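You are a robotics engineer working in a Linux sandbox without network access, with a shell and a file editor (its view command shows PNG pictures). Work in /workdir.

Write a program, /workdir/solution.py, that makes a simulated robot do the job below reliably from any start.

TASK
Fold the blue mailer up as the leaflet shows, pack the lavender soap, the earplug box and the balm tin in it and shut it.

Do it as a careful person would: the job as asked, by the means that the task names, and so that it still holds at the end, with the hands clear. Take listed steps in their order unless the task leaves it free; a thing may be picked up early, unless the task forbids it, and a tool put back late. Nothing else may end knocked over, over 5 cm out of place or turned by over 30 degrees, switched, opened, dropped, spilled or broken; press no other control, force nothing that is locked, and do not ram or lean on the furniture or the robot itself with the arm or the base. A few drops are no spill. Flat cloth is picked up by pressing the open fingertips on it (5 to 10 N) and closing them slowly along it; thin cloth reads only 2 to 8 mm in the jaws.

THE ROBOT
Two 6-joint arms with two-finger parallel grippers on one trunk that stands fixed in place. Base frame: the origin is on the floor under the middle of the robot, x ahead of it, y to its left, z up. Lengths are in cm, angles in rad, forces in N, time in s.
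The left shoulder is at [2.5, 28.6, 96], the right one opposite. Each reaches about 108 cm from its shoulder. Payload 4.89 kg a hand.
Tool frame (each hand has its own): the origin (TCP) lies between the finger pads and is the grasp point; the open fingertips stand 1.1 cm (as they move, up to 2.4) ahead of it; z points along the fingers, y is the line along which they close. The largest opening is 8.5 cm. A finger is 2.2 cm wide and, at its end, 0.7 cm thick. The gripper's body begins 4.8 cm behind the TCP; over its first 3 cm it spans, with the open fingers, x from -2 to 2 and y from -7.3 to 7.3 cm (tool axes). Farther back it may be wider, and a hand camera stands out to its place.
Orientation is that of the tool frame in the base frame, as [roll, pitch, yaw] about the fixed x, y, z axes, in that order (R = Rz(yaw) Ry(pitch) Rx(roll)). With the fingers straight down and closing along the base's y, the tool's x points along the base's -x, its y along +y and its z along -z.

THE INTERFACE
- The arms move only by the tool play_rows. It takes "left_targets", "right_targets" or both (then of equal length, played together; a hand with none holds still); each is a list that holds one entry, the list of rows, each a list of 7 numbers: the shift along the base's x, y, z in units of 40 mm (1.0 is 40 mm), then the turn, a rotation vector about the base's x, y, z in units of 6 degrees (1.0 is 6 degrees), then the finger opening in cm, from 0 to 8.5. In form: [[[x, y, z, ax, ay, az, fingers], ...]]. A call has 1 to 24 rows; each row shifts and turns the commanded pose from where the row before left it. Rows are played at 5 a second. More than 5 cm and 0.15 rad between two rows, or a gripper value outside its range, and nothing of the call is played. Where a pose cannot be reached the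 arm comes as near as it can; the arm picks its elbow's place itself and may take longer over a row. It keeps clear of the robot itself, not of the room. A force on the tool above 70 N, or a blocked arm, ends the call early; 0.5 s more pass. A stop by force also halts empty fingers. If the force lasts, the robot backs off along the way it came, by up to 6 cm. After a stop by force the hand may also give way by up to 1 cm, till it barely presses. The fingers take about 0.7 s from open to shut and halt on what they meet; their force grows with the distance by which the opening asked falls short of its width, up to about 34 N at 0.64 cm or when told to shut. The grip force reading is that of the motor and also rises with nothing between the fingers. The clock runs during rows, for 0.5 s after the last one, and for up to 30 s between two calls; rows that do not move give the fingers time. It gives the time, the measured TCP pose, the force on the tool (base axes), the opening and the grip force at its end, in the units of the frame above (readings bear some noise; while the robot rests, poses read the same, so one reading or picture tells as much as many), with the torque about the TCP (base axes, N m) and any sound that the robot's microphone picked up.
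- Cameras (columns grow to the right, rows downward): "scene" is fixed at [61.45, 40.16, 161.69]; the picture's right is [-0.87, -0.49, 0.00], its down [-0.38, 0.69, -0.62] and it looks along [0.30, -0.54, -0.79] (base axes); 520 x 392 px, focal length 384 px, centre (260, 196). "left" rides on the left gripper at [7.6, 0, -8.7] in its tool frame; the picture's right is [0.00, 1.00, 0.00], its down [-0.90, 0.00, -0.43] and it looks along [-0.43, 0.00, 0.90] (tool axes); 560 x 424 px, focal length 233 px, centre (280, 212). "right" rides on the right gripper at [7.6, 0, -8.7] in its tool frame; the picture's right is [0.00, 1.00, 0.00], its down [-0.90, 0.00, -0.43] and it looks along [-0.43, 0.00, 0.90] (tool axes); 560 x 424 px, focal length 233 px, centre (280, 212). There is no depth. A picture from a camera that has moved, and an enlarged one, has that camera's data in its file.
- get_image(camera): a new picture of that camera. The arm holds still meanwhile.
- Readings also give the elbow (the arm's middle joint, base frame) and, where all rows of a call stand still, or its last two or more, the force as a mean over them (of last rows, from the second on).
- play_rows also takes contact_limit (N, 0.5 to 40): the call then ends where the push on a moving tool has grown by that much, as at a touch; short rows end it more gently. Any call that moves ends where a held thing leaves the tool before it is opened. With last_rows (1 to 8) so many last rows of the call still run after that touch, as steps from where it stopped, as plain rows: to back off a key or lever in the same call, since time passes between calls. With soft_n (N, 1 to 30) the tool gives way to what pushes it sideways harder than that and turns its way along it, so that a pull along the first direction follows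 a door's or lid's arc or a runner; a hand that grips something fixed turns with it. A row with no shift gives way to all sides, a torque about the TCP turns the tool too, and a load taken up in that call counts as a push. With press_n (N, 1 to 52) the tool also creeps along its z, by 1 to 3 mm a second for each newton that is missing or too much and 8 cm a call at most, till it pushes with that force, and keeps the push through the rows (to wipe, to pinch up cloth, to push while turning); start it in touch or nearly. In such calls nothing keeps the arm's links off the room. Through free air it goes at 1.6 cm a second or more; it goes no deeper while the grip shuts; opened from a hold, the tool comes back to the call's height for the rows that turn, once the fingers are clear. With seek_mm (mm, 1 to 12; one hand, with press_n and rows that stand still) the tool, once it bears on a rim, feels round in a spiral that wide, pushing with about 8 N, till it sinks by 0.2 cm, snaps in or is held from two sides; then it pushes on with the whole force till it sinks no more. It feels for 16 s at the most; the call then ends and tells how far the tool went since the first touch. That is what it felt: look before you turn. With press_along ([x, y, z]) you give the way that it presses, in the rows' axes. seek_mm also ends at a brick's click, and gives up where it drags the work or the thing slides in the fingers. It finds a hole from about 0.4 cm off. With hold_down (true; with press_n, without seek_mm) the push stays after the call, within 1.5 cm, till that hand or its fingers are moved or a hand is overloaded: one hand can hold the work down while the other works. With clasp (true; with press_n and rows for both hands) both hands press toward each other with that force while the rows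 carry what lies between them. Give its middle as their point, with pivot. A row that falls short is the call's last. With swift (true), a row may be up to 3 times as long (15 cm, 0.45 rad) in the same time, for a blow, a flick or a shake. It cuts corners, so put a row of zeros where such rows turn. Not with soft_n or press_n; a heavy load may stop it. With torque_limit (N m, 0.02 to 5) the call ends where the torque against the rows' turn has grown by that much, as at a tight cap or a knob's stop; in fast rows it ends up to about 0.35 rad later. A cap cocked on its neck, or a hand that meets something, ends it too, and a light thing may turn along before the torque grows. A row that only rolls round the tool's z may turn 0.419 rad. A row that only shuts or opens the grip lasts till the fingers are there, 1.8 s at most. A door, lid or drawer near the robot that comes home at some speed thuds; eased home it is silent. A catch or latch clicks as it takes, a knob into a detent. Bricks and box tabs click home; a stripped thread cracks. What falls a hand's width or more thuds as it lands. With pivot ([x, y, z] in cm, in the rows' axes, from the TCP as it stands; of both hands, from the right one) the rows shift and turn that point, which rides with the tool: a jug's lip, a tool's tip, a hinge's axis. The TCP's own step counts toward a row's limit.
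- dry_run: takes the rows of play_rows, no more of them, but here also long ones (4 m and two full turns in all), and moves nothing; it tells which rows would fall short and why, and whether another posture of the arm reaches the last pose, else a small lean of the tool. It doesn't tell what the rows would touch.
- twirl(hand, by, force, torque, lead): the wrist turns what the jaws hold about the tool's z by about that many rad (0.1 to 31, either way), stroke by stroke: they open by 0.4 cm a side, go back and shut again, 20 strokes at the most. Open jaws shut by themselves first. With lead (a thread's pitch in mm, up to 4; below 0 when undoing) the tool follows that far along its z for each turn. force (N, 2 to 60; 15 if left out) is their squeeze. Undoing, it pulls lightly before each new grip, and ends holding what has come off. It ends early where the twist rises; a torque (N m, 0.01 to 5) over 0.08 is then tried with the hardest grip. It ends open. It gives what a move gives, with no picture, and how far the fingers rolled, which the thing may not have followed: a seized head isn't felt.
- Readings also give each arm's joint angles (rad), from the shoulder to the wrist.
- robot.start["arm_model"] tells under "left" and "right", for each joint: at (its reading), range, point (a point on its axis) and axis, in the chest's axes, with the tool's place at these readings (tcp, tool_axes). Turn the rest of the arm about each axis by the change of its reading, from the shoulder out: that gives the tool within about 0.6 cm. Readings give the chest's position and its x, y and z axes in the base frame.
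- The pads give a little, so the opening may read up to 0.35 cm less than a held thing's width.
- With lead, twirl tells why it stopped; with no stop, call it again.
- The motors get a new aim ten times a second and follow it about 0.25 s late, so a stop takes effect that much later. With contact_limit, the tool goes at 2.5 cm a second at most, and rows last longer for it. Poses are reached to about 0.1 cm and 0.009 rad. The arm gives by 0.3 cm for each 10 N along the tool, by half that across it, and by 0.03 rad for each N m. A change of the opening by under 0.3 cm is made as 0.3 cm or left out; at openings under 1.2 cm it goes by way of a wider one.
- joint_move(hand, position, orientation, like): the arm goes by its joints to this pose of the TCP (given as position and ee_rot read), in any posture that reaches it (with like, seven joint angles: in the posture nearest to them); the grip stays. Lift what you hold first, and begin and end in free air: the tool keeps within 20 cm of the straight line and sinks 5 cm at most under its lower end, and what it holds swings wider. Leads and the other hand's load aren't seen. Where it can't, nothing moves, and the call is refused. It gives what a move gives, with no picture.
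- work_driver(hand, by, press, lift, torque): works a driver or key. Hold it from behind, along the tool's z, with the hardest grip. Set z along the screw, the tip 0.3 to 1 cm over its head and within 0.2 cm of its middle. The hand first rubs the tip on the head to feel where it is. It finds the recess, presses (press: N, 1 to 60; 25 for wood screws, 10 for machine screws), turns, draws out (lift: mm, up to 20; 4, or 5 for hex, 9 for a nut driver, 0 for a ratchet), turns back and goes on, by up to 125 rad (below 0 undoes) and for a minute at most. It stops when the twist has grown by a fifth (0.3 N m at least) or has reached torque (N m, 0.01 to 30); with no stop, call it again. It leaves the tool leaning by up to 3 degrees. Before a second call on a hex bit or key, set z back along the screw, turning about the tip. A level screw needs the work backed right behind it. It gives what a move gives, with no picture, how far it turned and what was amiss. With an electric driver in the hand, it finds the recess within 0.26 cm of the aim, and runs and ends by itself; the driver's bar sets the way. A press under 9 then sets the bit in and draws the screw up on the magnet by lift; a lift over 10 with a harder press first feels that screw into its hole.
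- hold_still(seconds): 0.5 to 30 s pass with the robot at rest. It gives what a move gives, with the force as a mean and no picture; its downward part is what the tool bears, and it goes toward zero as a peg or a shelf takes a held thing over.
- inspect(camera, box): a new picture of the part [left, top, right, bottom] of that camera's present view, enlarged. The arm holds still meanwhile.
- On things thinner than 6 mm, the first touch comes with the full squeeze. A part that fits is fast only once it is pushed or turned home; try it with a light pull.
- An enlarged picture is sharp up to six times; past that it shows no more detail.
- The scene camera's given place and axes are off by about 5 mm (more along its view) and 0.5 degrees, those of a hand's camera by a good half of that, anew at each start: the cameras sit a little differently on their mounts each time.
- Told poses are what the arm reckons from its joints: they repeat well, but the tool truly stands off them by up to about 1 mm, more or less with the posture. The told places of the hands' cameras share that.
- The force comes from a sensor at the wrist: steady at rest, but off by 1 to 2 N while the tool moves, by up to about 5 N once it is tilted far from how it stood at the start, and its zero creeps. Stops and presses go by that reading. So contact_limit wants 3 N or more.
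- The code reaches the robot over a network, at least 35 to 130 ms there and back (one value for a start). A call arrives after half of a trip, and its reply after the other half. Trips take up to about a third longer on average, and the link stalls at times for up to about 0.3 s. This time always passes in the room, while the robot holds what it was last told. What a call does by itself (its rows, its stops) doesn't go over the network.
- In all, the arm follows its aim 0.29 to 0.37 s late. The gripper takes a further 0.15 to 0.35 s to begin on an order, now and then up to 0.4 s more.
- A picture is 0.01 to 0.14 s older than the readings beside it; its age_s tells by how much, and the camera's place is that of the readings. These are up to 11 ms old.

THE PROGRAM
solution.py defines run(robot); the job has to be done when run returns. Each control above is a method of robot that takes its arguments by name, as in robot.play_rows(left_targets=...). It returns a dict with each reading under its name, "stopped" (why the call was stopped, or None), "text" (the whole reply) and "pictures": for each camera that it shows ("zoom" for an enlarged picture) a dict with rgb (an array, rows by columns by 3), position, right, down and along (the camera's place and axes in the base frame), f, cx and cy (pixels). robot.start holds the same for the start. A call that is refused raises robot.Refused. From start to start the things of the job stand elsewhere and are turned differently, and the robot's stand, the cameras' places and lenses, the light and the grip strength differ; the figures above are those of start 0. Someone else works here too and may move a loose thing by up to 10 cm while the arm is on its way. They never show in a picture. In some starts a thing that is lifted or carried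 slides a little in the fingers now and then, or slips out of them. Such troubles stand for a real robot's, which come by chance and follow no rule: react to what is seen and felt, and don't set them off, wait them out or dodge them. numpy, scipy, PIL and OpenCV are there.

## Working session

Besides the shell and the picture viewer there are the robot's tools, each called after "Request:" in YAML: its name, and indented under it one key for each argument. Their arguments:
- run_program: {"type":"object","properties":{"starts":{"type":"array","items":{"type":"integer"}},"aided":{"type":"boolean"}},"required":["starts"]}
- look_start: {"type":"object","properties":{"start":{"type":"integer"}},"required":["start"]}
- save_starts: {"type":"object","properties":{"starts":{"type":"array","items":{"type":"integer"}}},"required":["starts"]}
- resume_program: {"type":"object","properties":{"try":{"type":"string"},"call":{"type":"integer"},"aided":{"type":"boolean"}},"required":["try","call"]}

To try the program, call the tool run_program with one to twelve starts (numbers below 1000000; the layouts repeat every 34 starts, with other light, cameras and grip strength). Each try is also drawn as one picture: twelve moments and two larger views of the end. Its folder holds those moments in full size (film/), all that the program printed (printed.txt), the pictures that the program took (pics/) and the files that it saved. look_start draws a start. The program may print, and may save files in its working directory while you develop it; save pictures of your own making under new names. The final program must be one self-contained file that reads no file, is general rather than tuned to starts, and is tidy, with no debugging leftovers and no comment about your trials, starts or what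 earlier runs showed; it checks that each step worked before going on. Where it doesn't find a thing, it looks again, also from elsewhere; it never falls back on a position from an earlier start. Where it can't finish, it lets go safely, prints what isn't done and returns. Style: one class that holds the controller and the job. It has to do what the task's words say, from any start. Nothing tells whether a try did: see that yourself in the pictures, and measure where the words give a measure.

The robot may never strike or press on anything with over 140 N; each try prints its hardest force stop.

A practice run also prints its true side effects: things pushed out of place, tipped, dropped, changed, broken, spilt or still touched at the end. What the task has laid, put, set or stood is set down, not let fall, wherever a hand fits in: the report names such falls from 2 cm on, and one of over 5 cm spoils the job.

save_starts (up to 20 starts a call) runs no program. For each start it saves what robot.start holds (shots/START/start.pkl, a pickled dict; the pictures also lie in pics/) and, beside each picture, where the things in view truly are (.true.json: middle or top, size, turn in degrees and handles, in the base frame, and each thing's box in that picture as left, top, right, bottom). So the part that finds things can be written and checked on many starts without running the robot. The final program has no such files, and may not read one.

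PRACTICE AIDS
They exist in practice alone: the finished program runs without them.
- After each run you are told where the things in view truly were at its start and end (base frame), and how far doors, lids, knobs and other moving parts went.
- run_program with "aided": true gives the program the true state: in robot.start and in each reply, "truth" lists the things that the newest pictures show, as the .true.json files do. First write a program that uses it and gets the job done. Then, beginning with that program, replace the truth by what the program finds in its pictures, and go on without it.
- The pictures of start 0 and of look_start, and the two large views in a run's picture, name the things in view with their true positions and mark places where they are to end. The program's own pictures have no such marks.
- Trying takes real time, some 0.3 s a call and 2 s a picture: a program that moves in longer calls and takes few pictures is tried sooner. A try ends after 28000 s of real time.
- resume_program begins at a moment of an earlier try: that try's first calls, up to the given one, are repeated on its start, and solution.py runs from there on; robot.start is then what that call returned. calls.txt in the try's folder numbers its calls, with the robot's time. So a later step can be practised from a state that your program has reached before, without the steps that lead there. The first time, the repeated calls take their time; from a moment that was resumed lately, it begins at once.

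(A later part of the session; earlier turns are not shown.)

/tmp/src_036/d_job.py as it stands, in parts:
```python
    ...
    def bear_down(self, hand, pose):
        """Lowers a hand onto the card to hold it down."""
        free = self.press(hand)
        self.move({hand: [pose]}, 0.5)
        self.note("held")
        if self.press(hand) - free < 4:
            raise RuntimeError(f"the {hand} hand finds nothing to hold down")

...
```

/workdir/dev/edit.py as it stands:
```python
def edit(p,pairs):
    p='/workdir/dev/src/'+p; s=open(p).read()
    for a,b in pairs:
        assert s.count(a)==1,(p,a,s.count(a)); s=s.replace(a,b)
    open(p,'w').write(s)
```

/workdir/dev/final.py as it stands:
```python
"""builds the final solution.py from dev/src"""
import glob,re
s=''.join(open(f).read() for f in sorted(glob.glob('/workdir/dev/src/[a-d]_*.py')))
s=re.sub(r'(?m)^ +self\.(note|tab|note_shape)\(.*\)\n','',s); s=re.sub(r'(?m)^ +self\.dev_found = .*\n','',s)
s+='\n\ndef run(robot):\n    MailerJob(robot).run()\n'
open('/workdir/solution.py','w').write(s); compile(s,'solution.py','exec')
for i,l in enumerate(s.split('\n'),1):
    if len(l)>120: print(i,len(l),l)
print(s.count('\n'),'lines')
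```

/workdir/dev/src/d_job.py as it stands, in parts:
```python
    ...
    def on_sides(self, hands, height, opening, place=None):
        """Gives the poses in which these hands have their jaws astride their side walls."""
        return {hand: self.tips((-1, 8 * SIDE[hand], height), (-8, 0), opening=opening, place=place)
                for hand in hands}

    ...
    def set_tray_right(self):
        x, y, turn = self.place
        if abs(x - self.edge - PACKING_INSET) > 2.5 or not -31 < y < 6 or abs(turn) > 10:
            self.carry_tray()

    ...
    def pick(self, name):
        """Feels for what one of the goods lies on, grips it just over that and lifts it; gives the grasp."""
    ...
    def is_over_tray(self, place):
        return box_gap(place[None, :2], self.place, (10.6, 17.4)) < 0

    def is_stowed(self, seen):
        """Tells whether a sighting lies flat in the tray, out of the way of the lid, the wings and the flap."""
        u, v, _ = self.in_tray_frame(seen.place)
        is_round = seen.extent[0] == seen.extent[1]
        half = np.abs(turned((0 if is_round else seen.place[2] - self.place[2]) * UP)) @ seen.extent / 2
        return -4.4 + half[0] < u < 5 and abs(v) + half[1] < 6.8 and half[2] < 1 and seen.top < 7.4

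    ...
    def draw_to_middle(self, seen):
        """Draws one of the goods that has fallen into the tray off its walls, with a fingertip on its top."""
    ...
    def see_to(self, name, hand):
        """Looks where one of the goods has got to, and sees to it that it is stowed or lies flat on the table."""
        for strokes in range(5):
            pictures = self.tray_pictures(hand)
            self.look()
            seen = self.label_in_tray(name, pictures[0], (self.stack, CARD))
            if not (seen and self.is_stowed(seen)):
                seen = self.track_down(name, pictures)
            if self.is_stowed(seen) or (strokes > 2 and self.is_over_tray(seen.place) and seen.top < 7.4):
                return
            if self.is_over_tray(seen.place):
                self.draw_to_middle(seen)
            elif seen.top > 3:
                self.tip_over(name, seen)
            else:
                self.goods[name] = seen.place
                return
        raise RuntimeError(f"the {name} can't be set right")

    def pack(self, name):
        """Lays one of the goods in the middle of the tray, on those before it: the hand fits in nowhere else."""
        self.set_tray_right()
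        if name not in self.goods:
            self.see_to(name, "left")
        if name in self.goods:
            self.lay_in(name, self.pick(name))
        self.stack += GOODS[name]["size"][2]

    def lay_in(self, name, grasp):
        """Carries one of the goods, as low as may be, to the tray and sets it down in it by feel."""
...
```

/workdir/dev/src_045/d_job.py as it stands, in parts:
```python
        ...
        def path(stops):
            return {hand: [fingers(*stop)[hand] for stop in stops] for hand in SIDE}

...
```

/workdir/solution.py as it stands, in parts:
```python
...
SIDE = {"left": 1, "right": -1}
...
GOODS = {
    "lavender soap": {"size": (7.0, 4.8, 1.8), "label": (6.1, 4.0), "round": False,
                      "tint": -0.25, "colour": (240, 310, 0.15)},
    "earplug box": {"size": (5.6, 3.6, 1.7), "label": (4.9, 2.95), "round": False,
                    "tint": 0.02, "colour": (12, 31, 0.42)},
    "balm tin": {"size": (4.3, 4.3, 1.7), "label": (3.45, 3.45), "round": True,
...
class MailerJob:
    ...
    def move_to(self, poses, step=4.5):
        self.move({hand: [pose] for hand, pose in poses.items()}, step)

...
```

```bash
cd /workdir && sed -n 292,525p dev/src/d_job.py
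```

```text
    def roll_in(self, hand):
        """Rolls an upright side's inner wall down over the ears and works its tab into the slot."""
        k, clicks = SIDE[hand], self.clicks_before.setdefault(hand, self.clicks)

        def roller(angle):
            v = 8 - 4.7 * sind(angle) + np.interp(angle, [0, 90, 110, 120, 180], [1.6, 0.4, 0, 0, -0.45])
            point = -1, k * v, 8 + 4.7 * cosd(angle) + 0.3 * sind(angle)
            return self.inner_pad(hand, point, (-5, 0), np.interp(angle, [90, 120, 150], [7, 5.3, 3.3]))

        def astride(height, opening):
            return self.tips((-1, k * (8.47 - max(opening, 0.9) / 2), height), (-5, 0), opening=opening)

        def set_side(*angles):
            self.angles.update({f"{hand} {name}": angle for name, angle in zip(SIDE_PANELS, angles)})

        self.push(hand, [roller(angle) for angle in span(0, 150, 18)], limit=20)
        self.note("rolled")
        set_side(90, 80, 100, 90, 90)
        closing = [(3, 3.3), (2, 3), (1.6, 2.5), (1.6, 2), (1.6, 1.5)]
        self.push(hand, [astride(*stop) for stop in closing for _ in range(3)], limit=30)
        for pinch in range(8):
            self.move({hand: [astride(1.6, 1.5)] * 4 + [astride(1.6, 0.3)] * 6})
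            self.tab(hand, "pinched")
            if self.width(hand) < 1.06 or pinch % 3 == 2:  # pressed down before it is over its slot, the tab jams
                self.move({hand: [astride(1.6, 1.4)] * 4 + [astride(0.45, 1.4)]}, 0.4)
                self.tab(hand, "seated")
                self.move({hand: [astride(0.45, 0.3)] * 6})
                self.tab(hand, "squeezed")
                if self.clicks > clicks:
                    set_side(90, 90, 90, 90, 90)
                    return
                self.grip(hand, 1.5)
        raise RuntimeError(f"the {hand} tab doesn't click")

    def lock_right_side(self):
        """Closes the right side while the left hand holds the front and back walls upright by their ears."""
        if self.is_flat("right") and self.width("left") < 0.15:
            self.slide_to_edge()
        self.hold_ears()
        if self.is_flat("right"):
            self.raise_side("right")
        self.stand_side_up("right")
        self.move({"left": [self.ear_holder(0.7)]}, 0.3)  # lets the walls back from under the wall's top
        self.note("eased")
        self.roll_in("right")

    def on_sides(self, hands, height, opening, place=None):
        """Gives the poses in which these hands have their jaws astride their side walls."""
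        return {hand: self.tips((-1, 8 * SIDE[hand], height), (-8, 0), opening=opening, place=place)
                for hand in hands}

    def take_sides(self, hands):
        """Grips the side walls from above; a hand may be on its wall already."""
        for hand in hands:
            if self.width(hand) > 0.5:
                self.grip(hand, 3)
            else:
                self.move_to(self.on_sides([hand], 13, 3))
                self.confirm([hand])
            self.push(hand, [self.on_sides([hand], 4, 3)[hand]], 0.5)
            if not 0.6 < self.grip(hand, 0) < 1.4:
                raise RuntimeError(f"the {hand} wall isn't between the fingers")

    def lock_left_side(self):
        """Closes the left side while the right hand holds the tray by its right wall."""
        self.withdraw("left")
        if self.width("right") < 0.5:
            self.take_sides(["right"])
        self.look(["left"])
        if self.is_flat("left"):
            if not self.overhangs("left"):
                self.take_sides(["right"])
                self.place = vec(self.edge + FOLDING_INSET, self.place[1], 0)
                self.move_to(self.on_sides(["right"], 4, 0), 1)
                self.look(["left"])
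            self.raise_side("left")
        self.stand_side_up("left")
        self.roll_in("left")

    def carry_tray(self):
        """Carries the tray by both its side walls to where it stands well on the table and clear of the goods."""
        self.take_sides(SIDE)
        self.move_to(self.on_sides(SIDE, 4.5, 0), 1)
        outline = list(itertools.product(range(-5, 6, 2), range(-8, 9, 2)))
        room = [(u, 0) for u in range(-4, 25, 2)]
        way = self.free_way(PACKING_INSET, outline, room, margin=21, rightmost=-29)
        self.move({hand: [self.on_sides(SIDE, 4.5, 0, stop)[hand] for stop in way] for hand in SIDE}, 1.5)
        self.place = way[-1]
        self.move_to(self.on_sides(SIDE, 3.9, 0), 0.5)
        self.move({hand: 5 * [pose] for hand, pose in self.on_sides(SIDE, 3.9, 3).items()})
        self.move_to(self.on_sides(SIDE, 1.5, 3), 1)
        self.bear_down(self.on_sides(SIDE, 0.2, 3), 16)  # the palms press the walls' tops level
        self.move_to(self.on_sides(SIDE, 13, 3))
        self.look()

    def set_tray_right(self):
        x, y, turn = self.place
        if abs(x - self.edge - PACKING_INSET) > 2.5 or not -31 < y < 6 or abs(turn) > 10:
            self.carry_tray()

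    # ----- Packing -----

    def grasp_for(self, name):
        """Gives the hand that can fetch one of the goods, its yaw and lean and the width in its fingers, or None."""
        _, y, yaw = self.goods[name]
        length, width, _ = GOODS[name]["size"]
        ways = [(wrap(yaw + turn), length if turn % 180 else width) for turn in (0, 180, 90, 270)]
        if GOODS[name]["round"]:
            ways = [(turn, width) for turn in range(-90, 91, 15)]
        hands = sorted(SIDE, key=lambda hand: SIDE[hand] * (self.place[1] - y))
        ways.sort(key=lambda way: (way[1], abs(way[0])))
        for hand, (yaw, across), lean in itertools.product(hands, ways, (10, 15, 22)):
            grasp = {"hand": hand, "yaw": yaw, "lean": lean, "width": across}
            way_there = [self.over_good(name, grasp, height, min(OPEN, across + 2.4)) for height in (0, 4, 20)]
            way_back = [self.over_good(name, grasp, 4, across), *self.way_to_tray(name, grasp)]
            if self.passes_mailer(hand, [*way_there, self.lookout(hand)]) and self.passes_mailer(hand, way_back):
                return grasp
        return None

    def over_good(self, name, grasp, height, opening):
        """Gives a grasp's pose with the fingertips at that height; higher up it draws back toward the arm."""
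        x, y, _ = self.goods[name]
        back = 0.25 * max(0, height - 4) * unit((6 - x, 42 * SIDE[grasp["hand"]] - y, 0))
        rotation = turned(grasp["yaw"] * UP) @ orient((-grasp["lean"], 0))
        return self.tips(back + height * UP, opening=opening, rotation=rotation, place=(x, y, 0))

    def laden(self, grasp, height, u=0.3, aside=0, spare=-0.4):
        """Gives a pose of the hand that holds one of the goods square to the tray; spare widens its opening."""
        point = u, SIDE[grasp["hand"]] * aside, height
        position, rotation, _ = self.tips(point, (-min(grasp["lean"], 15), 0), opening=grasp["width"])
        return position, rotation, min(OPEN, grasp["width"] + spare)

    def way_to_tray(self, name, grasp):
        """Gives a path from one of the goods round the lid's wing to the tray's side, low over the table."""
        u, v, _ = self.in_tray_frame(self.goods[name])
        round_wing = [self.laden(grasp, 4.5, u, 27), self.laden(grasp, 4.5, -1, 25)] if u > 0 or abs(v) > 27 else []
        return [*round_wing, self.laden(grasp, 4.5, -1, 19)]

    def approach(self, name):
        """Brings a hand close over one of the goods, following it if it has been moved; gives the grasp."""
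        for _ in range(4):
            grasp = self.grasp_for(name)
            if grasp is None:
                self.carry_tray()
                continue
            hand = grasp["hand"]
            self.move({hand: [self.over_good(name, grasp, 20, OPEN)]})
            for height in (15, 6):
                pose = self.over_good(name, grasp, height, min(OPEN, grasp["width"] + 2.4))
                seen = self.find_good(name, self.pictures_from({hand: pose}), self.goods[name], 12)
                self.note(f"{name} seen {seen}")
                change = None if seen is None else wrap(seen - self.goods[name], 180) * (1, 1, not GOODS[name]["round"])
                if seen is None or np.any(np.abs(change) > (1, 1, 10)):
                    break
                self.goods[name], grasp["yaw"] = seen, grasp["yaw"] + change[2]
            else:
                return grasp
            self.move({hand: [self.over_good(name, grasp, 20, OPEN)]})
            self.look([hand])
            if seen is None:
                del self.goods[name]
                raise RuntimeError(f"the {name} isn't where it was")
            self.goods[name] = seen
        raise RuntimeError(f"the {name} can't be got at")

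    def pick(self, name):
        """Feels for what one of the goods lies on, grips it just over that and lifts it; gives the grasp."""
        grasp = self.approach(name)
        hand, width = grasp["hand"], grasp["width"]
        wide = min(OPEN, width + 2.4)
        self.move({hand: [self.over_good(name, grasp, 3.4, wide)]}, 2)
        self.move({hand: [self.over_good(name, grasp, -0.4, wide)]}, 0.35, touch=4)
        position, rotation, _ = self.pose(hand)
        ground = (position + rotation[:, 2] * finger_reach(wide))[2] - self.table
        self.note(f"ground {ground:.2f}")
        if ground > 1.7:
            raise RuntimeError(f"a finger met something beside the {name}")
        self.move({hand: [(*self.over_good(name, grasp, ground + 0.4, width)[:2], wide)]}, 1)
        if abs(self.grip(hand, width - 0.4) - width) > 0.45 or not self.holds_good(hand):
            raise RuntimeError(f"the {name} isn't between the fingers")
        self.note("gripped")
        self.move({hand: [(*self.over_good(name, grasp, 4, width)[:2], width - 0.4)]}, 2)
        return grasp

    def in_tray_frame(self, place):
        return vec(*(place - self.place)[:2], 0) @ turned(self.place[2] * UP)

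    def is_over_tray(self, place):
        return box_gap(place[None, :2], self.place, (10.6, 17.4)) < 0

    def is_stowed(self, seen):
        """Tells whether a sighting lies flat in the tray, out of the way of the lid, the wings and the flap."""
        u, v, _ = self.in_tray_frame(seen.place)
        is_round = seen.extent[0] == seen.extent[1]
        half = np.abs(turned((0 if is_round else seen.place[2] - self.place[2]) * UP)) @ seen.extent / 2
        return -4.4 + half[0] < u < 5 and abs(v) + half[1] < 6.8 and half[2] < 1 and seen.top < 7.4

    def label_in_tray(self, name, picture, grounds):
        """Gives a sighting of one of the goods that lies label up in the tray, at one of these heights, or None."""
        size = vec(*GOODS[name]["size"])
        for ground in grounds:
            place = self.find_label(name, [picture], ground + size[2])
            self.note(f"in tray {place}")
            if place is not None and self.is_over_tray(place):
                return Sighting(place, size, ground + size[2])
        return None

    def stroke(self, hand, path):
        """Lowers shut fingers from a path's first pose to its second, or onto what is under them, and draws them on."""
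        above, start, end = path
        self.move({hand: [above]}, 3)
        self.move({hand: [start]}, 0.4, touch=4)
        depth = start[0][2] - self.aim[hand][0][2] + 0.4
        self.note(f"stroke depth {depth:.1f}")
        self.move({hand: [lowered(start, depth)]})
        self.note("bearing")
        self.move({hand: [lowered(end, depth)]}, 0.5, touch=25)
        self.note("stroked")
        self.move({hand: [lowered(self.aim[hand], -3), above, self.lookout(hand)]}, 3)

    def draw_to_middle(self, seen):
        """Draws one of the goods that has fallen into the tray off its walls, with a fingertip on its top."""
        u, v, _ = self.in_tray_frame(seen.place)
        hand = "right" if v > 0 else "left"
        start = vec(np.clip(u, -2, 2), np.clip(v - SIDE[hand], -6.7, 6.7), seen.top - 2)
        way = vec(0, 4 * SIDE[hand], -0.3) if seen.extent[2] > 3 or abs(v) > 3 else vec(0.5 - u, 0, 0)
        lean = -8, -np.clip(3.5 * start[1], -23, 23)
        self.stroke(hand, [self.tips(point, lean) for point in ((u - 1.5, 0.6 * v, 15), start, start + way)])

    def tip_over(self, name, seen):
        """Pushes one of the goods that has come to stand on edge over, or first takes the tray out of the way."""
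        x, y, yaw = seen.place
        thin = turned(yaw * UP)[:, np.argmin(seen.extent)]
        hand = "left" if y > self.place[1] else "right"
```

```bash
cd /workdir && cat dev/src/b_control.py dev/src/c_sight.py
```

```text
class MailerJob:
    """Holds the arms' controller, what is known of the table and the mailer, and the steps of the job.

    A step that finds something amiss raises RuntimeError."""

    def __init__(self, robot):
        self.robot = robot
        self.reading = dict(robot.start)
        self.aim = {hand: self.pose(hand) for hand in SIDE}
        self.mounts = {hand: np.zeros(6) for hand in SIDE}  # each camera's shift and turn on its mount
        self.table = TABLE_HEIGHT
        self.edge = 0.0
        self.place = np.zeros(3)  # the mailer's x, y and turn
        self.angles = dict.fromkeys(PANELS, 0.0)
        self.ear_gap = 0.15  # the u at which the tips of the ears are pinched
        self.goods = {}  # x, y, top and yaw of those that were seen on the table
        self.stack = CARD  # the height to which the tray is filled
        self.clicks = 0
        self.clicks_before = {}  # how many had been heard when each side was first rolled in

    # ----- Control -----

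    def call(self, control, **arguments):
        reply = getattr(self.robot, control)(**arguments)
        self.reading.update(reply)
        self.clicks += len(re.findall(r"heard:.*click", reply["text"]))
        return reply

    def wait(self, seconds):
        self.call("hold_still", seconds=seconds)

    def pose(self, hand):
        rotation = Rotation.from_euler("xyz", self.reading[f"{hand}_ee_rot"]).as_matrix()
        return vec(*self.reading[f"{hand}_position"]), rotation, float(np.clip(self.width(hand), 0, OPEN))

    def width(self, hand):
        return self.reading[f"{hand}_gripper_width"]

    def press(self, hand):
        """Gives the force with which the hand bears down."""
        return self.reading[f"{hand}_ft_force"][2]

    def tips(self, point, lean=(0, 0), yaw=0, opening=0, face=None, rim=None, rotation=None, place=None):
        """Gives the pose that has the middle of the fingertips at a point of the mailer's frame.

        With face, a normal, the fingers are shifted along it till they just touch the plane through the
        point; rim, a direction and a distance, tells where that plane ends."""
        rotation = orient(lean, yaw) if rotation is None else rotation
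        point = vec(*point)
        if face is not None:
            back = np.arange(0, 5.01 if rim else 0.7, 0.1)
            half = opening / 2 + np.interp(back, [0, 0.55, 0.6, 3, 5], [0.75, 0.75, 1.4, 1.45, 3.2])
            hull = np.vstack([np.c_[0 * back + x, k * half, -back] for x in (-1.1, 1.1) for k in (-1, 1)]) @ rotation.T
            if rim:
                hull = hull[hull @ rim[0] <= rim[1]]
            point = point - unit(face) * (hull @ unit(face)).min()
        x, y, turn = self.place if place is None else place
        axes = turned(turn * UP)
        tip = vec(x, y, self.table) + axes @ point
        return tip - axes @ rotation[:, 2] * finger_reach(opening), axes @ rotation, opening

    def inner_pad(self, hand, point, lean, opening):
        """Gives the pose in which the finger nearer to the mailer's middle has its pad's end at the point."""
        rotation = orient(lean)
        return self.tips(vec(*point) + SIDE[hand] * rotation[:, 1] * opening / 2, lean, opening=opening)

    @staticmethod
    def rows_through(starts, paths, step):
        """Cuts the hands' paths into poses a row apart, with yaws that keep the wrists inside their range."""
        def coordinates(hand, pose):
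            lean, yaw = lean_and_yaw(pose[1])
            about = arm_posture(hand, *pose[:2])["yaw"]
            return np.r_[pose[0], lean, about + wrap(yaw - about)]

        rows = [{hand: starts[hand] for hand in paths}]
        for index in range(max(map(len, paths.values()))):
            goals = {hand: path[min(index, len(path) - 1)] for hand, path in paths.items()}
            legs = {hand: (coordinates(hand, rows[-1][hand]), coordinates(hand, goals[hand])) for hand in paths}
            count = 1
            for a, b in legs.values():
                tenth = a + (b - a) / 10
                turn = 10 * np.linalg.norm(turn_between(orient(a[3:5], a[5]), orient(tenth[3:5], tenth[5])))
                count = max(count, int(np.ceil(max(np.linalg.norm((b - a)[:3]) / step, turn / 7.3) - 1e-6)))
            for share in span(0, 1, count):
                between = {hand: a + (b - a) * share for hand, (a, b) in legs.items()}
                rows.append({hand: (c[:3], orient(c[3:5], c[5]), goals[hand][2]) for hand, c in between.items()})
        return rows

    def check_clear(self, poses):
        """Refuses poses that are out of reach, or bring an arm against the table or the other arm."""
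        spheres = {hand: arm_spheres(hand, pose) for hand, pose in {**self.aim, **poses}.items()}
        for hand, pose in poses.items():
            x, _, z, radius = spheres[hand][13:].T
            if not arm_posture(hand, *pose[:2])["easy"]:
                raise RuntimeError(f"the {hand} arm can't reach there")
            if np.min(np.hypot(np.maximum(self.edge - x, 0), np.maximum(z - self.table, 0)) - radius) < 1:
                raise RuntimeError(f"the {hand} arm would meet the table")
        if sphere_gap(*spheres.values()) < -0.5:
            raise RuntimeError("the arms would meet")

    def passes_mailer(self, hand, path):
        """Tells whether a path lies in the hand's reach and keeps well off the mailer."""
        frames = panel_frames(self.place, self.table, self.angles.values())
        card = np.pad(panel_points(frames, np.vstack([RIMS[:, :3], FACES]), 1000 * UP), ((0, 0), (0, 1)))
        poses = (row[hand] for row in self.rows_through({hand: path[0]}, {hand: path}, 2))
        return all(arm_posture(hand, *pose[:2])["easy"] and sphere_gap(arm_spheres(hand, pose), card) > 1.2
                   for pose in poses)

    def move(self, paths, step=4.5, touch=None):
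        """Takes each hand in paths through its list of poses, by at most step a row.

        With touch the move ends where the push has grown by that force."""
        for hand in paths:
            unloaded = np.linalg.norm(self.reading[f"{hand}_ft_force"]) < 5
            if unloaded and np.linalg.norm(self.aim[hand][0] - self.pose(hand)[0]) > 0.1:
                self.resync(hand)
        rows = self.rows_through(self.aim, paths, step)
        for poses in rows[1:]:
            self.check_clear(poses)
        for first in range(0, len(rows) - 1, 24):
            part = rows[first:first + 25]
            arguments = {"contact_limit": touch} if touch else {}
            for hand in paths:
                arguments[f"{hand}_targets"] = [[
                    np.r_[(b[hand][0] - a[hand][0]) / 4, turn_between(a[hand][1], b[hand][1]) / 6, b[hand][2]].tolist()
                    for a, b in zip(part, part[1:])]]
            reply = self.call("play_rows", **arguments)
            self.aim.update(part[-1])
            if reply["stopped"] or "out of reach" in reply["text"]:
                for hand in paths:
                    self.resync(hand)
                lost_hold = re.search(r"row (\d+).*left the tool", str(reply["stopped"]))
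                if lost_hold:  # as happens whenever card comes out from between the fingers
                    rest = rows[min(first + int(lost_hold[1]), len(rows) - 1):]
                    self.move({hand: [poses[hand] for poses in rest] for hand in paths}, step, touch)
                elif not (touch and reply["stopped"]):
                    raise RuntimeError(f"a move ended early: {reply['stopped'] or 'out of reach'}")
                return

    def move_to(self, poses, step=4.5):
        self.move({hand: [pose] for hand, pose in poses.items()}, step)

    def resync(self, hand):
        """Aims on from where the hand is, as the robot does after a stop."""
        self.aim[hand] = (*self.pose(hand)[:2], self.aim[hand][2])

    def push(self, hand, path, step=1.0, limit=12):
        """Takes a hand along a path among the card and gives up where it jams."""
        self.move({hand: path}, step, touch=limit)
        if self.reading["stopped"]:
            raise RuntimeError(f"the {hand} hand is held up")

    def grip(self, hand, opening):
        """Opens or shuts the fingers where they are; gives their width."""
        self.move({hand: [(*self.aim[hand][:2], opening)] * 5})
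        return self.width(hand)

    def lookout(self, hand):
        """Gives a pose beside and above the mailer from which the hand's camera sees all of it."""
        k = SIDE[hand]
        return self.tips((-2, k * 26, 24), (0, k * 55), k * 90, place=(*self.place[:2], 0))

    def holds_good(self, hand):
        return self.reading[f"{hand}_grip_force"] > 2 and max(3, self.aim[hand][2] + 0.17) < self.width(hand) < 7.5

    def bear_down(self, poses, force):
        """Lowers hands onto the card till they hold it down with that force; gives how far under its pose each aims."""
        wanted, depths = {hand: self.press(hand) + force for hand in poses}, dict.fromkeys(poses, 0)
        for _ in range(4):
            self.move({hand: [lowered(pose, depths[hand])] for hand, pose in poses.items()}, 0.5)
            self.note("held")
            if all(self.press(hand) > wanted[hand] - 2 for hand in poses):
                return depths
            for hand in poses:
                depths[hand] += np.clip((wanted[hand] - self.press(hand)) / 18, 0, 0.35)
        raise RuntimeError("a hand finds nothing to hold down")

    def withdraw(self, hand):
        """Sets down what a hand carries, lets go, backs it out along its fingers and takes it to its lookout."""
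        position, rotation, opening = self.aim[hand]
        if np.linalg.norm(position - self.lookout(hand)[0]) < 1:
            return
        if self.holds_good(hand):
            self.move({hand: [(vec(*position[:2], self.table + 1.5), rotation, opening)]}, 0.4, touch=3)
        opening = min(OPEN, self.width(hand) + 1.2) if self.width(hand) > 0.15 else 0
        self.grip(hand, opening)
        position = self.aim[hand][0]
        back = position - 7 * rotation[:, 2]
        if not arm_posture(hand, back, rotation)["easy"]:
            back = position + 7 * UP
        self.move({hand: [(back, rotation, opening)]}, 2)
        self.move({hand: [(vec(*back[:2], max(back[2], self.table + 20)), rotation, opening), self.lookout(hand)]}, 3)

    # ----- Sight -----

    def picture(self, camera):
        """Takes a picture and marks its pixels: 1 for blue card, -1 for other things, 0 where an arm is."""
        shot = self.call("get_image", camera=camera)["pictures"][camera]
        rgb = np.float32(shot["rgb"])
        axes = np.column_stack([shot["right"], shot["down"], shot["along"]])
        told = {"camera": camera, "told": (vec(*shot["position"]), axes), "rgb": rgb, "f": shot["f"],
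                "centre": vec(shot["cx"], shot["cy"]) - 0.5}
        picture = self.mounted(told, self.mounts)
        height, width = rgb.shape[:2]
        pixels = np.dstack(np.meshgrid(np.arange(1.5, width, 4), np.arange(1.5, height, 4)))
        rays = np.dstack([(pixels - picture["centre"]) / picture["f"], np.ones(pixels.shape[:2])]) @ axes.T
        rays /= np.linalg.norm(rays, axis=2, keepdims=True)
        spheres = np.vstack([arm_spheres(hand, self.pose(hand)) for hand in SIDE])
        centres, radii = spheres[:, :3] - picture["position"], 1.1 * spheres[:, 3] + 0.2
        tangents = np.sum(centres ** 2, axis=1) - radii ** 2
        hidden = ((rays @ centres.T > np.sqrt(np.abs(tangents))) & (tangents > 10)).any(axis=2)
        picture["free"] = cv2.resize(np.float32(~hidden), (width, height), interpolation=cv2.INTER_NEAREST)
        red, green, blue = cv2.split(cv2.GaussianBlur(rgb, (0, 0), 0.7))
        blueness = np.log((blue + 4) / (red + 4))
        black = (picture["free"] == 0) & (green > 12) & (green < 70)  # the arms' own parts show the colour cast
        cast = np.median(blueness[black]) if black.sum() > 500 else 0
        picture["tint"] = blue - red
        picture["card"] = np.clip((blueness - cast - 0.37) / 0.1, -1, 1) * picture["free"]
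        return picture

    def pictures_from(self, poses):
        self.move_to(poses)
        return [self.picture(hand) for hand in poses]

    @staticmethod
    def mounted(picture, mounts):
        """Gives the picture with its camera's place put right for how the camera sits on its mount."""
        position, axes = picture["told"]
        mount = mounts.get(picture["camera"], np.zeros(6))
        return {**picture, "position": position + axes @ mount[:3], "axes": axes @ turned(mount[3:])}

    def search(self, pictures, reach, sweep):
        """Moves the mailer's model, by up to reach and sweep, to where most of it lies on blue card."""
        body = panel_points(panel_frames((0, 0, 0), self.table, self.angles.values()), FACES, 1000 * UP)[::2]
        for step in (4.0, 1.5, 0.5):
            shifts = np.arange(-reach, reach + 0.01, step)
            shifts = np.array([(x, y, 0) for x in shifts for y in shifts]) + vec(*self.place[:2], 0)
            found = []
            for turn in self.place[2] + np.arange(-sweep, sweep + 0.01, 3 * step):
                points = (body @ turned(turn * UP).T)[None] + shifts[:, None]
                scores = sum(sample(picture["card"], project(picture, points)).sum(axis=1) for picture in pictures)
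                found.append((scores.max(), *shifts[scores.argmax(), :2], wrap(turn)))
            self.place = vec(*max(found)[1:])
            reach, sweep = 1.5 * step, 4.5 * step

    def scan(self, pictures, name):
        """Turns one panel of the model to where it covers the most blue card and the least else."""
        def score(angle):
            frames = panel_frames(self.place, self.table, {**self.angles, name: angle}.values())
            covered = sum(np.vdot(silhouette(picture, frames), picture["card"]) for picture in pictures)
            return covered - 0.7 * abs(angle - self.angles[name])

        self.angles[name] = max([self.angles[name], *np.arange(0.0, 121, 5)], key=score)

    @staticmethod
    def match_rims(picture, frames, reach):
        """Looks for the card's rim within reach pixels of the model's outline.

        Gives the rim samples that were found, their pixels and normals, and how many should have shown."""
        points = panel_points(frames, RIMS, picture["position"])
        rotations = frames[0][RIMS[:, 0].astype(int)]
        outward = rotations[:, :, 0] * RIMS[:, 3:4] + rotations[:, :, 1] * RIMS[:, 4:5]
        pixels = project(picture, points)
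        along = project(picture, points + 0.1 * np.cross(rotations[:, :, 2], outward)) - pixels
        normals = along[:, ::-1] * (1, -1) / (np.linalg.norm(along, axis=1, keepdims=True) + 1e-9)
        normals *= np.sign(np.sum(normals * (project(picture, points + 0.1 * outward) - pixels), axis=1, keepdims=True))

        def across(image, offsets):
            return sample(image, pixels[:, None] + normals[:, None] * np.array(offsets)[:, None])

        model = silhouette(picture, frames)
        rays = points - picture["position"]
        edge_on = np.abs(np.sum(rays * rotations[:, :, 2], axis=1)) < 0.13 * np.linalg.norm(rays, axis=1)
        due = ((across(model, [2.5, 4.5]).max(axis=1) < 0.3) & (across(model, [-2, -3.5]).min(axis=1) > 0.7)
               & (across(picture["free"], [-4, 4]).min(axis=1) > 0.5) & ~edge_on)
        offsets = np.arange(-reach, reach + 0.01, 0.25)
        drop = across(picture["tint"], offsets - 0.75) - across(picture["tint"], offsets + 0.75)
        rim = (across(picture["card"], offsets - 2) > 0.3) & (across(picture["card"], offsets + 2) < -0.3)
        best = np.argmax(np.where(rim, drop * (1 - 0.3 * np.abs(offsets) / reach), 0), axis=1)
        found = due & rim[np.arange(len(best)), best] & (np.abs(offsets[best]) < reach)
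        return RIMS[found], (pixels + normals * offsets[best, None])[found], normals[found], due.sum()

    def fit(self, pictures, loose=(), calibrate=False):
        """Fits the mailer's place and folds, and the cameras' mounts if asked, to the card's rims.

        Gives the share of the model's outline that lies on a rim."""
        def unpack(values):
            return panel_frames(values[:3], self.table, values[3:-12]), dict(zip(SIDE, values[-12:].reshape(2, 6)))

        def state(change):
            values = start.copy()
            values[free] += change * spread[free]
            return values

        def errors(change):
            frames, mounts = unpack(state(change))
            parts = [change]
            for picture, (rims, pixels, normals, _) in zip(pictures, matches):
                view = self.mounted(picture, mounts)
                off = np.sum((project(view, panel_points(frames, rims, view["position"])) - pixels) * normals, axis=1)
                parts.append(off / (1 + (3 * off / reach) ** 2) ** 0.25)
            return np.concatenate(parts)

        start = np.r_[self.place, list(self.angles.values()), np.ravel(list(self.mounts.values()))]
        folds = [20 if name in loose else 2 if self.angles[name] else 0 for name in PANELS]
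        spread = np.r_[3, 3, 10, folds, np.full(12, 0.2 if calibrate else 0)]
        free = spread > 0
        change = np.zeros(free.sum())
        for reach in (12, 6, 3, 2):
            frames, mounts = unpack(state(change))
            matches = [self.match_rims(self.mounted(picture, mounts), frames, reach) for picture in pictures]
            change = least_squares(errors, change, max_nfev=8).x
        values = state(change)
        self.place, self.mounts = values[:3], unpack(values)[1]
        self.angles.update({name: angle for name, angle in zip(PANELS, values[3:-12]) if name in loose})
        return sum(len(match[0]) for match in matches) / max(30, sum(match[3] for match in matches))

    def look(self, hands=tuple(SIDE), loose=(), more=()):
        """Finds the mailer, and the angles of the loose panels, from these hands' lookouts and in more pictures."""
        for _ in range(3):
            pictures = [*self.pictures_from({hand: self.lookout(hand) for hand in hands}), *more]
            more, expected = (), (self.place, dict(self.angles))
            guesses = [(0.4, *expected)]
            for reach in (0, 14):
                self.place, self.angles = expected[0], dict(expected[1])
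                if reach:
                    self.search(pictures, reach, 40)
                for name in loose:
                    self.scan(pictures, name)
                share = self.fit(pictures, loose)
                if share > 0.7:
                    return
                guesses.append((share, self.place, self.angles))
            _, self.place, self.angles = max(guesses, key=lambda guess: guess[0])
        raise RuntimeError("the mailer isn't seen as it should be")

    def confirm(self, hands):
        """Makes sure, just before these hands set to, that the mailer is still as it was seen."""
        frames = panel_frames(self.place, self.table, self.angles.values())
        matches = [self.match_rims(self.picture(hand), frames, 7) for hand in hands]
        self.note("confirm %d/%d" % (sum(len(match[0]) for match in matches), sum(match[3] for match in matches)))
        if sum(len(match[0]) for match in matches) < 0.68 * sum(match[3] for match in matches):
            raise RuntimeError("the mailer has been moved")

    def expect(self, panel, least):
        if self.angles[panel] < least:
            raise RuntimeError(f"the {panel} has sprung back to {self.angles[panel]:.0f} degrees")

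    def find_edge(self, pictures):
        """Finds where, going ahead, the grey floor gives way to the wooden table."""
        xs = np.arange(self.place[0] - 30, self.place[0] - 3, 0.05)
        strip = np.dstack(np.broadcast_arrays(xs[None], self.place[1] + np.arange(-25, 25, 0.5)[:, None], self.table))
        rises = []
        for picture in pictures:
            pixels = project(picture, strip)
            red, _, blue = cv2.split(sample(picture["rgb"], pixels))
            warmth = np.where(sample(picture["card"], pixels) < -0.9, np.log((red + 4) / (blue + 4)), np.nan)
            rises.append(np.nan_to_num(np.clip(warmth[:, 10:] - warmth[:, :-10], -0.5, 0.5)))
        rise = np.vstack(rises).mean(axis=0)
        if rise.max() < 0.04:
            raise RuntimeError("the table's edge isn't seen")
        self.edge = np.average(xs[5:-5], weights=np.maximum(rise - 0.7 * rise.max(), 0))

    def true_colours(self, picture):
        """Gives a picture's colours without the cast that shows on the wooden table."""
        rgb = cv2.GaussianBlur(picture["rgb"], (0, 0), 0.6) + 1
        top = np.dstack(np.broadcast_arrays(self.edge + np.arange(2, 45)[:, None], np.arange(-60, 40), self.table))
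        pixels = project(picture, top)
        wood = sample(rgb, pixels)[sample(picture["card"], pixels) < -0.9]
        return rgb * np.float32(WOOD / np.median(wood / wood[:, 1:2], axis=0)) if len(wood) > 30 else rgb

    def find_label(self, name, pictures, top=2.6):
        """Gives the x, y and yaw of one of the goods whose label lies that high over the table, or None."""
        good, found = GOODS[name], [(1.0, None)]
        for picture in pictures:
            rgb = self.true_colours(picture)
            whiteness = rgb.min(axis=2)
            whiteness[(whiteness < 80) & (picture["free"] == 0)] = 0  # the arms' own parts
            for level in np.geomspace(30, 240, 20):
                for contour in cv2.findContours(np.uint8(whiteness > level), cv2.RETR_LIST, cv2.CHAIN_APPROX_NONE)[0]:
                    if not 25 < len(contour) < 900 or contour.min() == 0 or np.any(contour + 1 == rgb.shape[1::-1]):
                        continue
                    pixels = contour[:, 0].astype(float)
                    outline = cv2.convexHull(np.float32(on_level(picture, pixels, self.table + top)))
                    (x, y), sides, yaw = cv2.minAreaRect(outline)
                    misfit = np.abs(np.log((vec(max(sides), min(sides)) + 0.12) / good["label"])).sum() / 0.35
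                    if misfit > 1 or not self.edge - 3 < x < self.edge + 48:
                        continue
                    fill = cv2.contourArea(outline) / np.prod(sides)
                    solid = cv2.contourArea(contour) / max(cv2.contourArea(cv2.convexHull(contour)), 1)
                    misfit += abs(fill - (0.8 if good["round"] else 0.96)) / 0.25 + max(0, 0.9 - solid) / 0.1
                    middle = pixels.mean(axis=0)
                    within, border = (np.median(sample(rgb, (middle + scale * (pixels - middle))[None])[0], axis=0)
                                      for scale in (0.8, 1.14))
                    tint = 1 - (border[0] + border[2]) / (2 * border[1])
                    misfit += abs(np.clip(tint, -0.25, 0.22) - good["tint"]) / 0.3
                    hue = cv2.cvtColor(border[None, None], cv2.COLOR_RGB2HSV)[0, 0, 0]
                    misfit += max(0, abs(wrap(hue - np.mean(good["colour"][:2]))) - 60) / 60
                    misfit += max(0, 0.78 - within.min() / within.max()) / 0.1
                    misfit += max(0, border.min() / within.min() - 0.8) / 0.1
                    found.append((misfit, vec(x, y, wrap(yaw + 90 * (sides[1] > sides[0]), 180))))
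        self.dev_found = found
        return min(found, key=lambda candidate: candidate[0])[1]

    def likeness(self, picture, good):
        """Gives how much, from -1 to 1, each pixel speaks for each of the three looks of one of the goods."""
        hue, saturation, value = cv2.split(cv2.cvtColor(self.true_colours(picture), cv2.COLOR_RGB2HSV))
        low, high, least = good["colour"]
        own = np.minimum(np.minimum(hue - low, high - hue) / 2, (saturation - least) / 0.05)
        own = np.maximum(own, np.where(picture["rgb"][..., 0] > 245, -0.1, -1))  # glare washes it out
        white = (0.27 - saturation) / 0.05
        likeness = np.clip(np.dstack([own, white, np.minimum(-white, 0)]), -1, 1)
        likeness[((190 < hue) & (hue < 310) & (white < 0))[..., None] & (likeness < 0)] *= 0.1  # hidden by the card
        likeness[(picture["free"] == 0) & ((white > 0) | (value < 80))] = 0  # or by an arm
        return np.float32(likeness)

    def find_shape(self, name, pictures, grounds, around, reach, taken=()):
        """Finds one of the goods, however it has come to rest, by laying its shape and colours over the pictures.

        It is sought on grounds of these heights, within reach of a place, and neither where the other goods
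        lie nor at the places taken. Gives a sighting, or None."""
        def plausible(spot):
            return (spot[0] > self.edge + 1.5 and np.linalg.norm(spot - around[:2]) < reach
                    and all(np.linalg.norm(spot - place[:2]) > 3 for place in taken))

        good, found, blobs = GOODS[name], [(0, 0, None)], []
        taken = [*taken, *(place for other, place in self.goods.items() if other != name)]
        views = [(picture, self.likeness(picture, good)) for picture in pictures]
        for picture, likeness in views:
            for mask in cv2.split(np.uint8(likeness > 0.5))[:2]:
                _, _, stats, middles = cv2.connectedComponentsWithStats(mask)
                blobs.append((picture, middles[(15 < stats[:, 4]) & (stats[:, 4] < 12000)]))
        nudges = np.array(list(itertools.product((0, -1, 1), (0, -1, 1), (0, -14, 14))))
        for rest, ground in itertools.product(RESTS, grounds):
            surface, extent = good_surface(good, rest), np.abs(turned(rest) @ good["size"])
            z = self.table + ground + extent[2] / 2
            spots = np.unique(np.round(np.vstack([on_level(*blob, z + 0.8) for blob in blobs])), axis=0)
            places = np.array([(*spot, yaw) for spot in spots if plausible(spot) for yaw in range(0, 360, 24)])
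            if not len(places) or ground + extent[2] > 10:
                continue
            for step, keep in ((1.2, 30), (0.7, 10), (0.4, 5), (0.25, 2), (0.15, 1), (0.07, 1)):
                best = np.argsort(-match_surface(views, surface, places, z)[0])[:keep]
                places = (places[best, None] + step * nudges).reshape(-1, 3)
            scores, shares = match_surface(views, surface, places, z)
            best = scores.argmax()
            self.note_shape(rest, scores[best], shares[best], places[best], ground)
            if plausible(places[best, :2]):
                found.append((scores[best], shares[best], Sighting(places[best], extent, ground + extent[2])))
        _, share, sighting = max(found, key=lambda candidate: candidate[0])
        return sighting if share > 0.15 else None

    def find_good(self, name, pictures, around, reach):
        """Gives the x, y and yaw of one of the goods that lies flat on the table or on its mat, or None."""
        label = self.find_label(name, pictures)
        if label is not None:
            return label
        shape = self.find_shape(name, pictures, (0, MAT_HEIGHT), around, reach)
        return shape.place if shape and shape.top < 3 else None

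    def over_table(self, aside, x=78):
        """Gives poses from which the hands look straight down on the table, that far to the mailer's sides."""
        place = x, self.place[1], 0
        return {hand: self.tips((0, k * aside, 28), (-3, k * 5), place=place) for hand, k in SIDE.items()}

    def table_pictures(self):
        """Looks all over the table, and then at the mailer."""
        views = (33, 78), (45, 82), (45, 66), (24, 66), (24, 78)
        pictures = [picture for view in views for picture in self.pictures_from(self.over_table(*view))]
        self.look()
        return pictures

    def tray_pictures(self, hand):
        pictures = self.pictures_from({hand: self.tips((-2, SIDE[hand], 19), (-6, 8 * SIDE[hand]), opening=OPEN)})
        return pictures + self.pictures_from({hand: self.lookout(hand)})
```

```bash
cd /workdir && cat > /tmp/e.py <<'EOF'
import sys
sys.path.insert(0, 'dev')
from edit import edit
edit('dev/src/d_job.py', [
('''        self.move_to(self.on_sides(SIDE, 1.5, 3), 1)
        self.bear_down(self.on_sides(SIDE, 0.2, 3), 16)  # the palms press the walls' tops level
''', '''        if len(self.goods) == len(GOODS):  # in the empty tray, the palms press the walls' tops level
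            self.move_to(self.on_sides(SIDE, 1.5, 3), 1)
            self.bear_down(self.on_sides(SIDE, 0.2, 3), 16)
'''),
('''    def draw_to_middle(self, seen):
        """Draws one of the goods that has fallen into the tray off its walls, with a fingertip on its top."""
''', '''    def draw_to_middle(self, seen):
        """Draws the top of one of the goods that stands in the tray or lies on a wall inward, so that it lies down."""
'''),
('''        """Looks where one of the goods has got to, and sees to it that it is stowed or lies flat on the table."""
''', '''        """Looks where one of the goods has got to, and sees to it that it lies flat in the tray or on the table."""
'''),
('''            if self.is_stowed(seen) or (strokes > 2 and self.is_over_tray(seen.place) and seen.top < 7.4):
                return
            if self.is_over_tray(seen.place):
                self.draw_to_middle(seen)
''', '''            if self.is_over_tray(seen.place):
                if seen.top < 7.4 and (seen.extent[2] < 3 or strokes > 1):
                    return
                self.draw_to_middle(seen)
'''),
('''        self.set_tray_right()
        if name not in self.goods:
            self.see_to(name, "left")
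        if name in self.goods:
            self.lay_in(name, self.pick(name))
''', '''        if name not in self.goods:
            self.see_to(name, "left")
        if name in self.goods:
            self.set_tray_right()
            self.lay_in(name, self.pick(name))
'''),
])
EOF
python3 /tmp/e.py && python3 dev/final.py && wc -l solution.py && awk 'length>120' solution.py && python3 -m pyflakes solution.py; grep -n "note\|dev_\|tab(" solution.py; ls -d */ | head -30; ls -d tries/* 2>/dev/null | grep -E "05[24]"
```

```text
479:            self.note("held")
649:        self.note("confirm %d/%d" % (sum(len(match[0]) for match in matches), sum(match[3] for match in matches)))
710:        self.dev_found = found
754:            self.note_shape(rest, scores[best], shares[best], places[best], ground)
897:        self.note("back wall over")
925:        self.note("front wall over")
954:            self.note("ear over")
988:        self.note("round ears")
993:        self.note("drawn down")
1052:        self.note("side up")
1072:        self.note("stood up")
1090:        self.note("rolled")
1096:            self.tab(hand, "pinched")
1099:                self.tab(hand, "seated")
1101:                self.tab(hand, "squeezed")
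1117:        self.note("eased")
1224:                self.note(f"{name} seen {seen}")
1248:        self.note(f"ground {ground:.2f}")
1254:        self.note("gripped")
1276:            self.note(f"in tray {place}")
1287:        self.note(f"stroke depth {depth:.1f}")
1289:        self.note("bearing")
1291:        self.note("stroked")
1327:        self.note(f"label {label} shape {shape}")
1381:        self.note("down")
1435:        self.note("flap turned")
1443:        self.note("flap over")
1465:        self.note("wing over")
1484:        self.note("squared")
1508:        self.note("lid over")
1512:        self.note("creased")
1518:        self.note("steered")
1522:        self.note(f"tucked {self.angles['flap']}")
1536:        self.note("pressed")
1555:                self.note(f"TROUBLE {error}")
1617:    def note(s,tag=''):
1624:    def tab(s,hand,tag=''):
1625:        if 'blue mailer' not in s.truth: return s.note(tag)
1631:    def note_shape(s,rest,score,share,place,ground):
1640:        s.first,s.last=first,last; s.run(); s.note('END'); s.picture('scene')
1644:        super().look(*a,**k); s.note('look '+' '.join(f'{short(n)}={v:.0f}' for n,v in s.angles.items() if abs(v)>2.5 and v!=90))
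1652:            finally: s.note('  push')
dev/
pics/
runs/
shots/
start0/
view/Traceback (most recent call last):
  File "/tmp/e.py", line 4, in <module>
    edit('dev/src/d_job.py', [
    ~~~~^^^^^^^^^^^^^^^^^^^^^^
    ('''        self.move_to(self.on_sides(SIDE, 1.5, 3), 1)
    ^^^^^^^^^^^^^^^^^^^^^^^^^^^^^^^^^^^^^^^^^^^^^^^^^^^^^^^^
    ...<32 lines>...
    '''),
    ^^^^^
    ])
    ^^
  File "/workdir/dev/edit.py", line 2, in edit
    p='/workdir/dev/src/'+p; s=open(p).read()
                               ~~~~^^^
FileNotFoundError: [Errno 2] No such file or directory: '/workdir/dev/src/dev/src/d_job.py'
```

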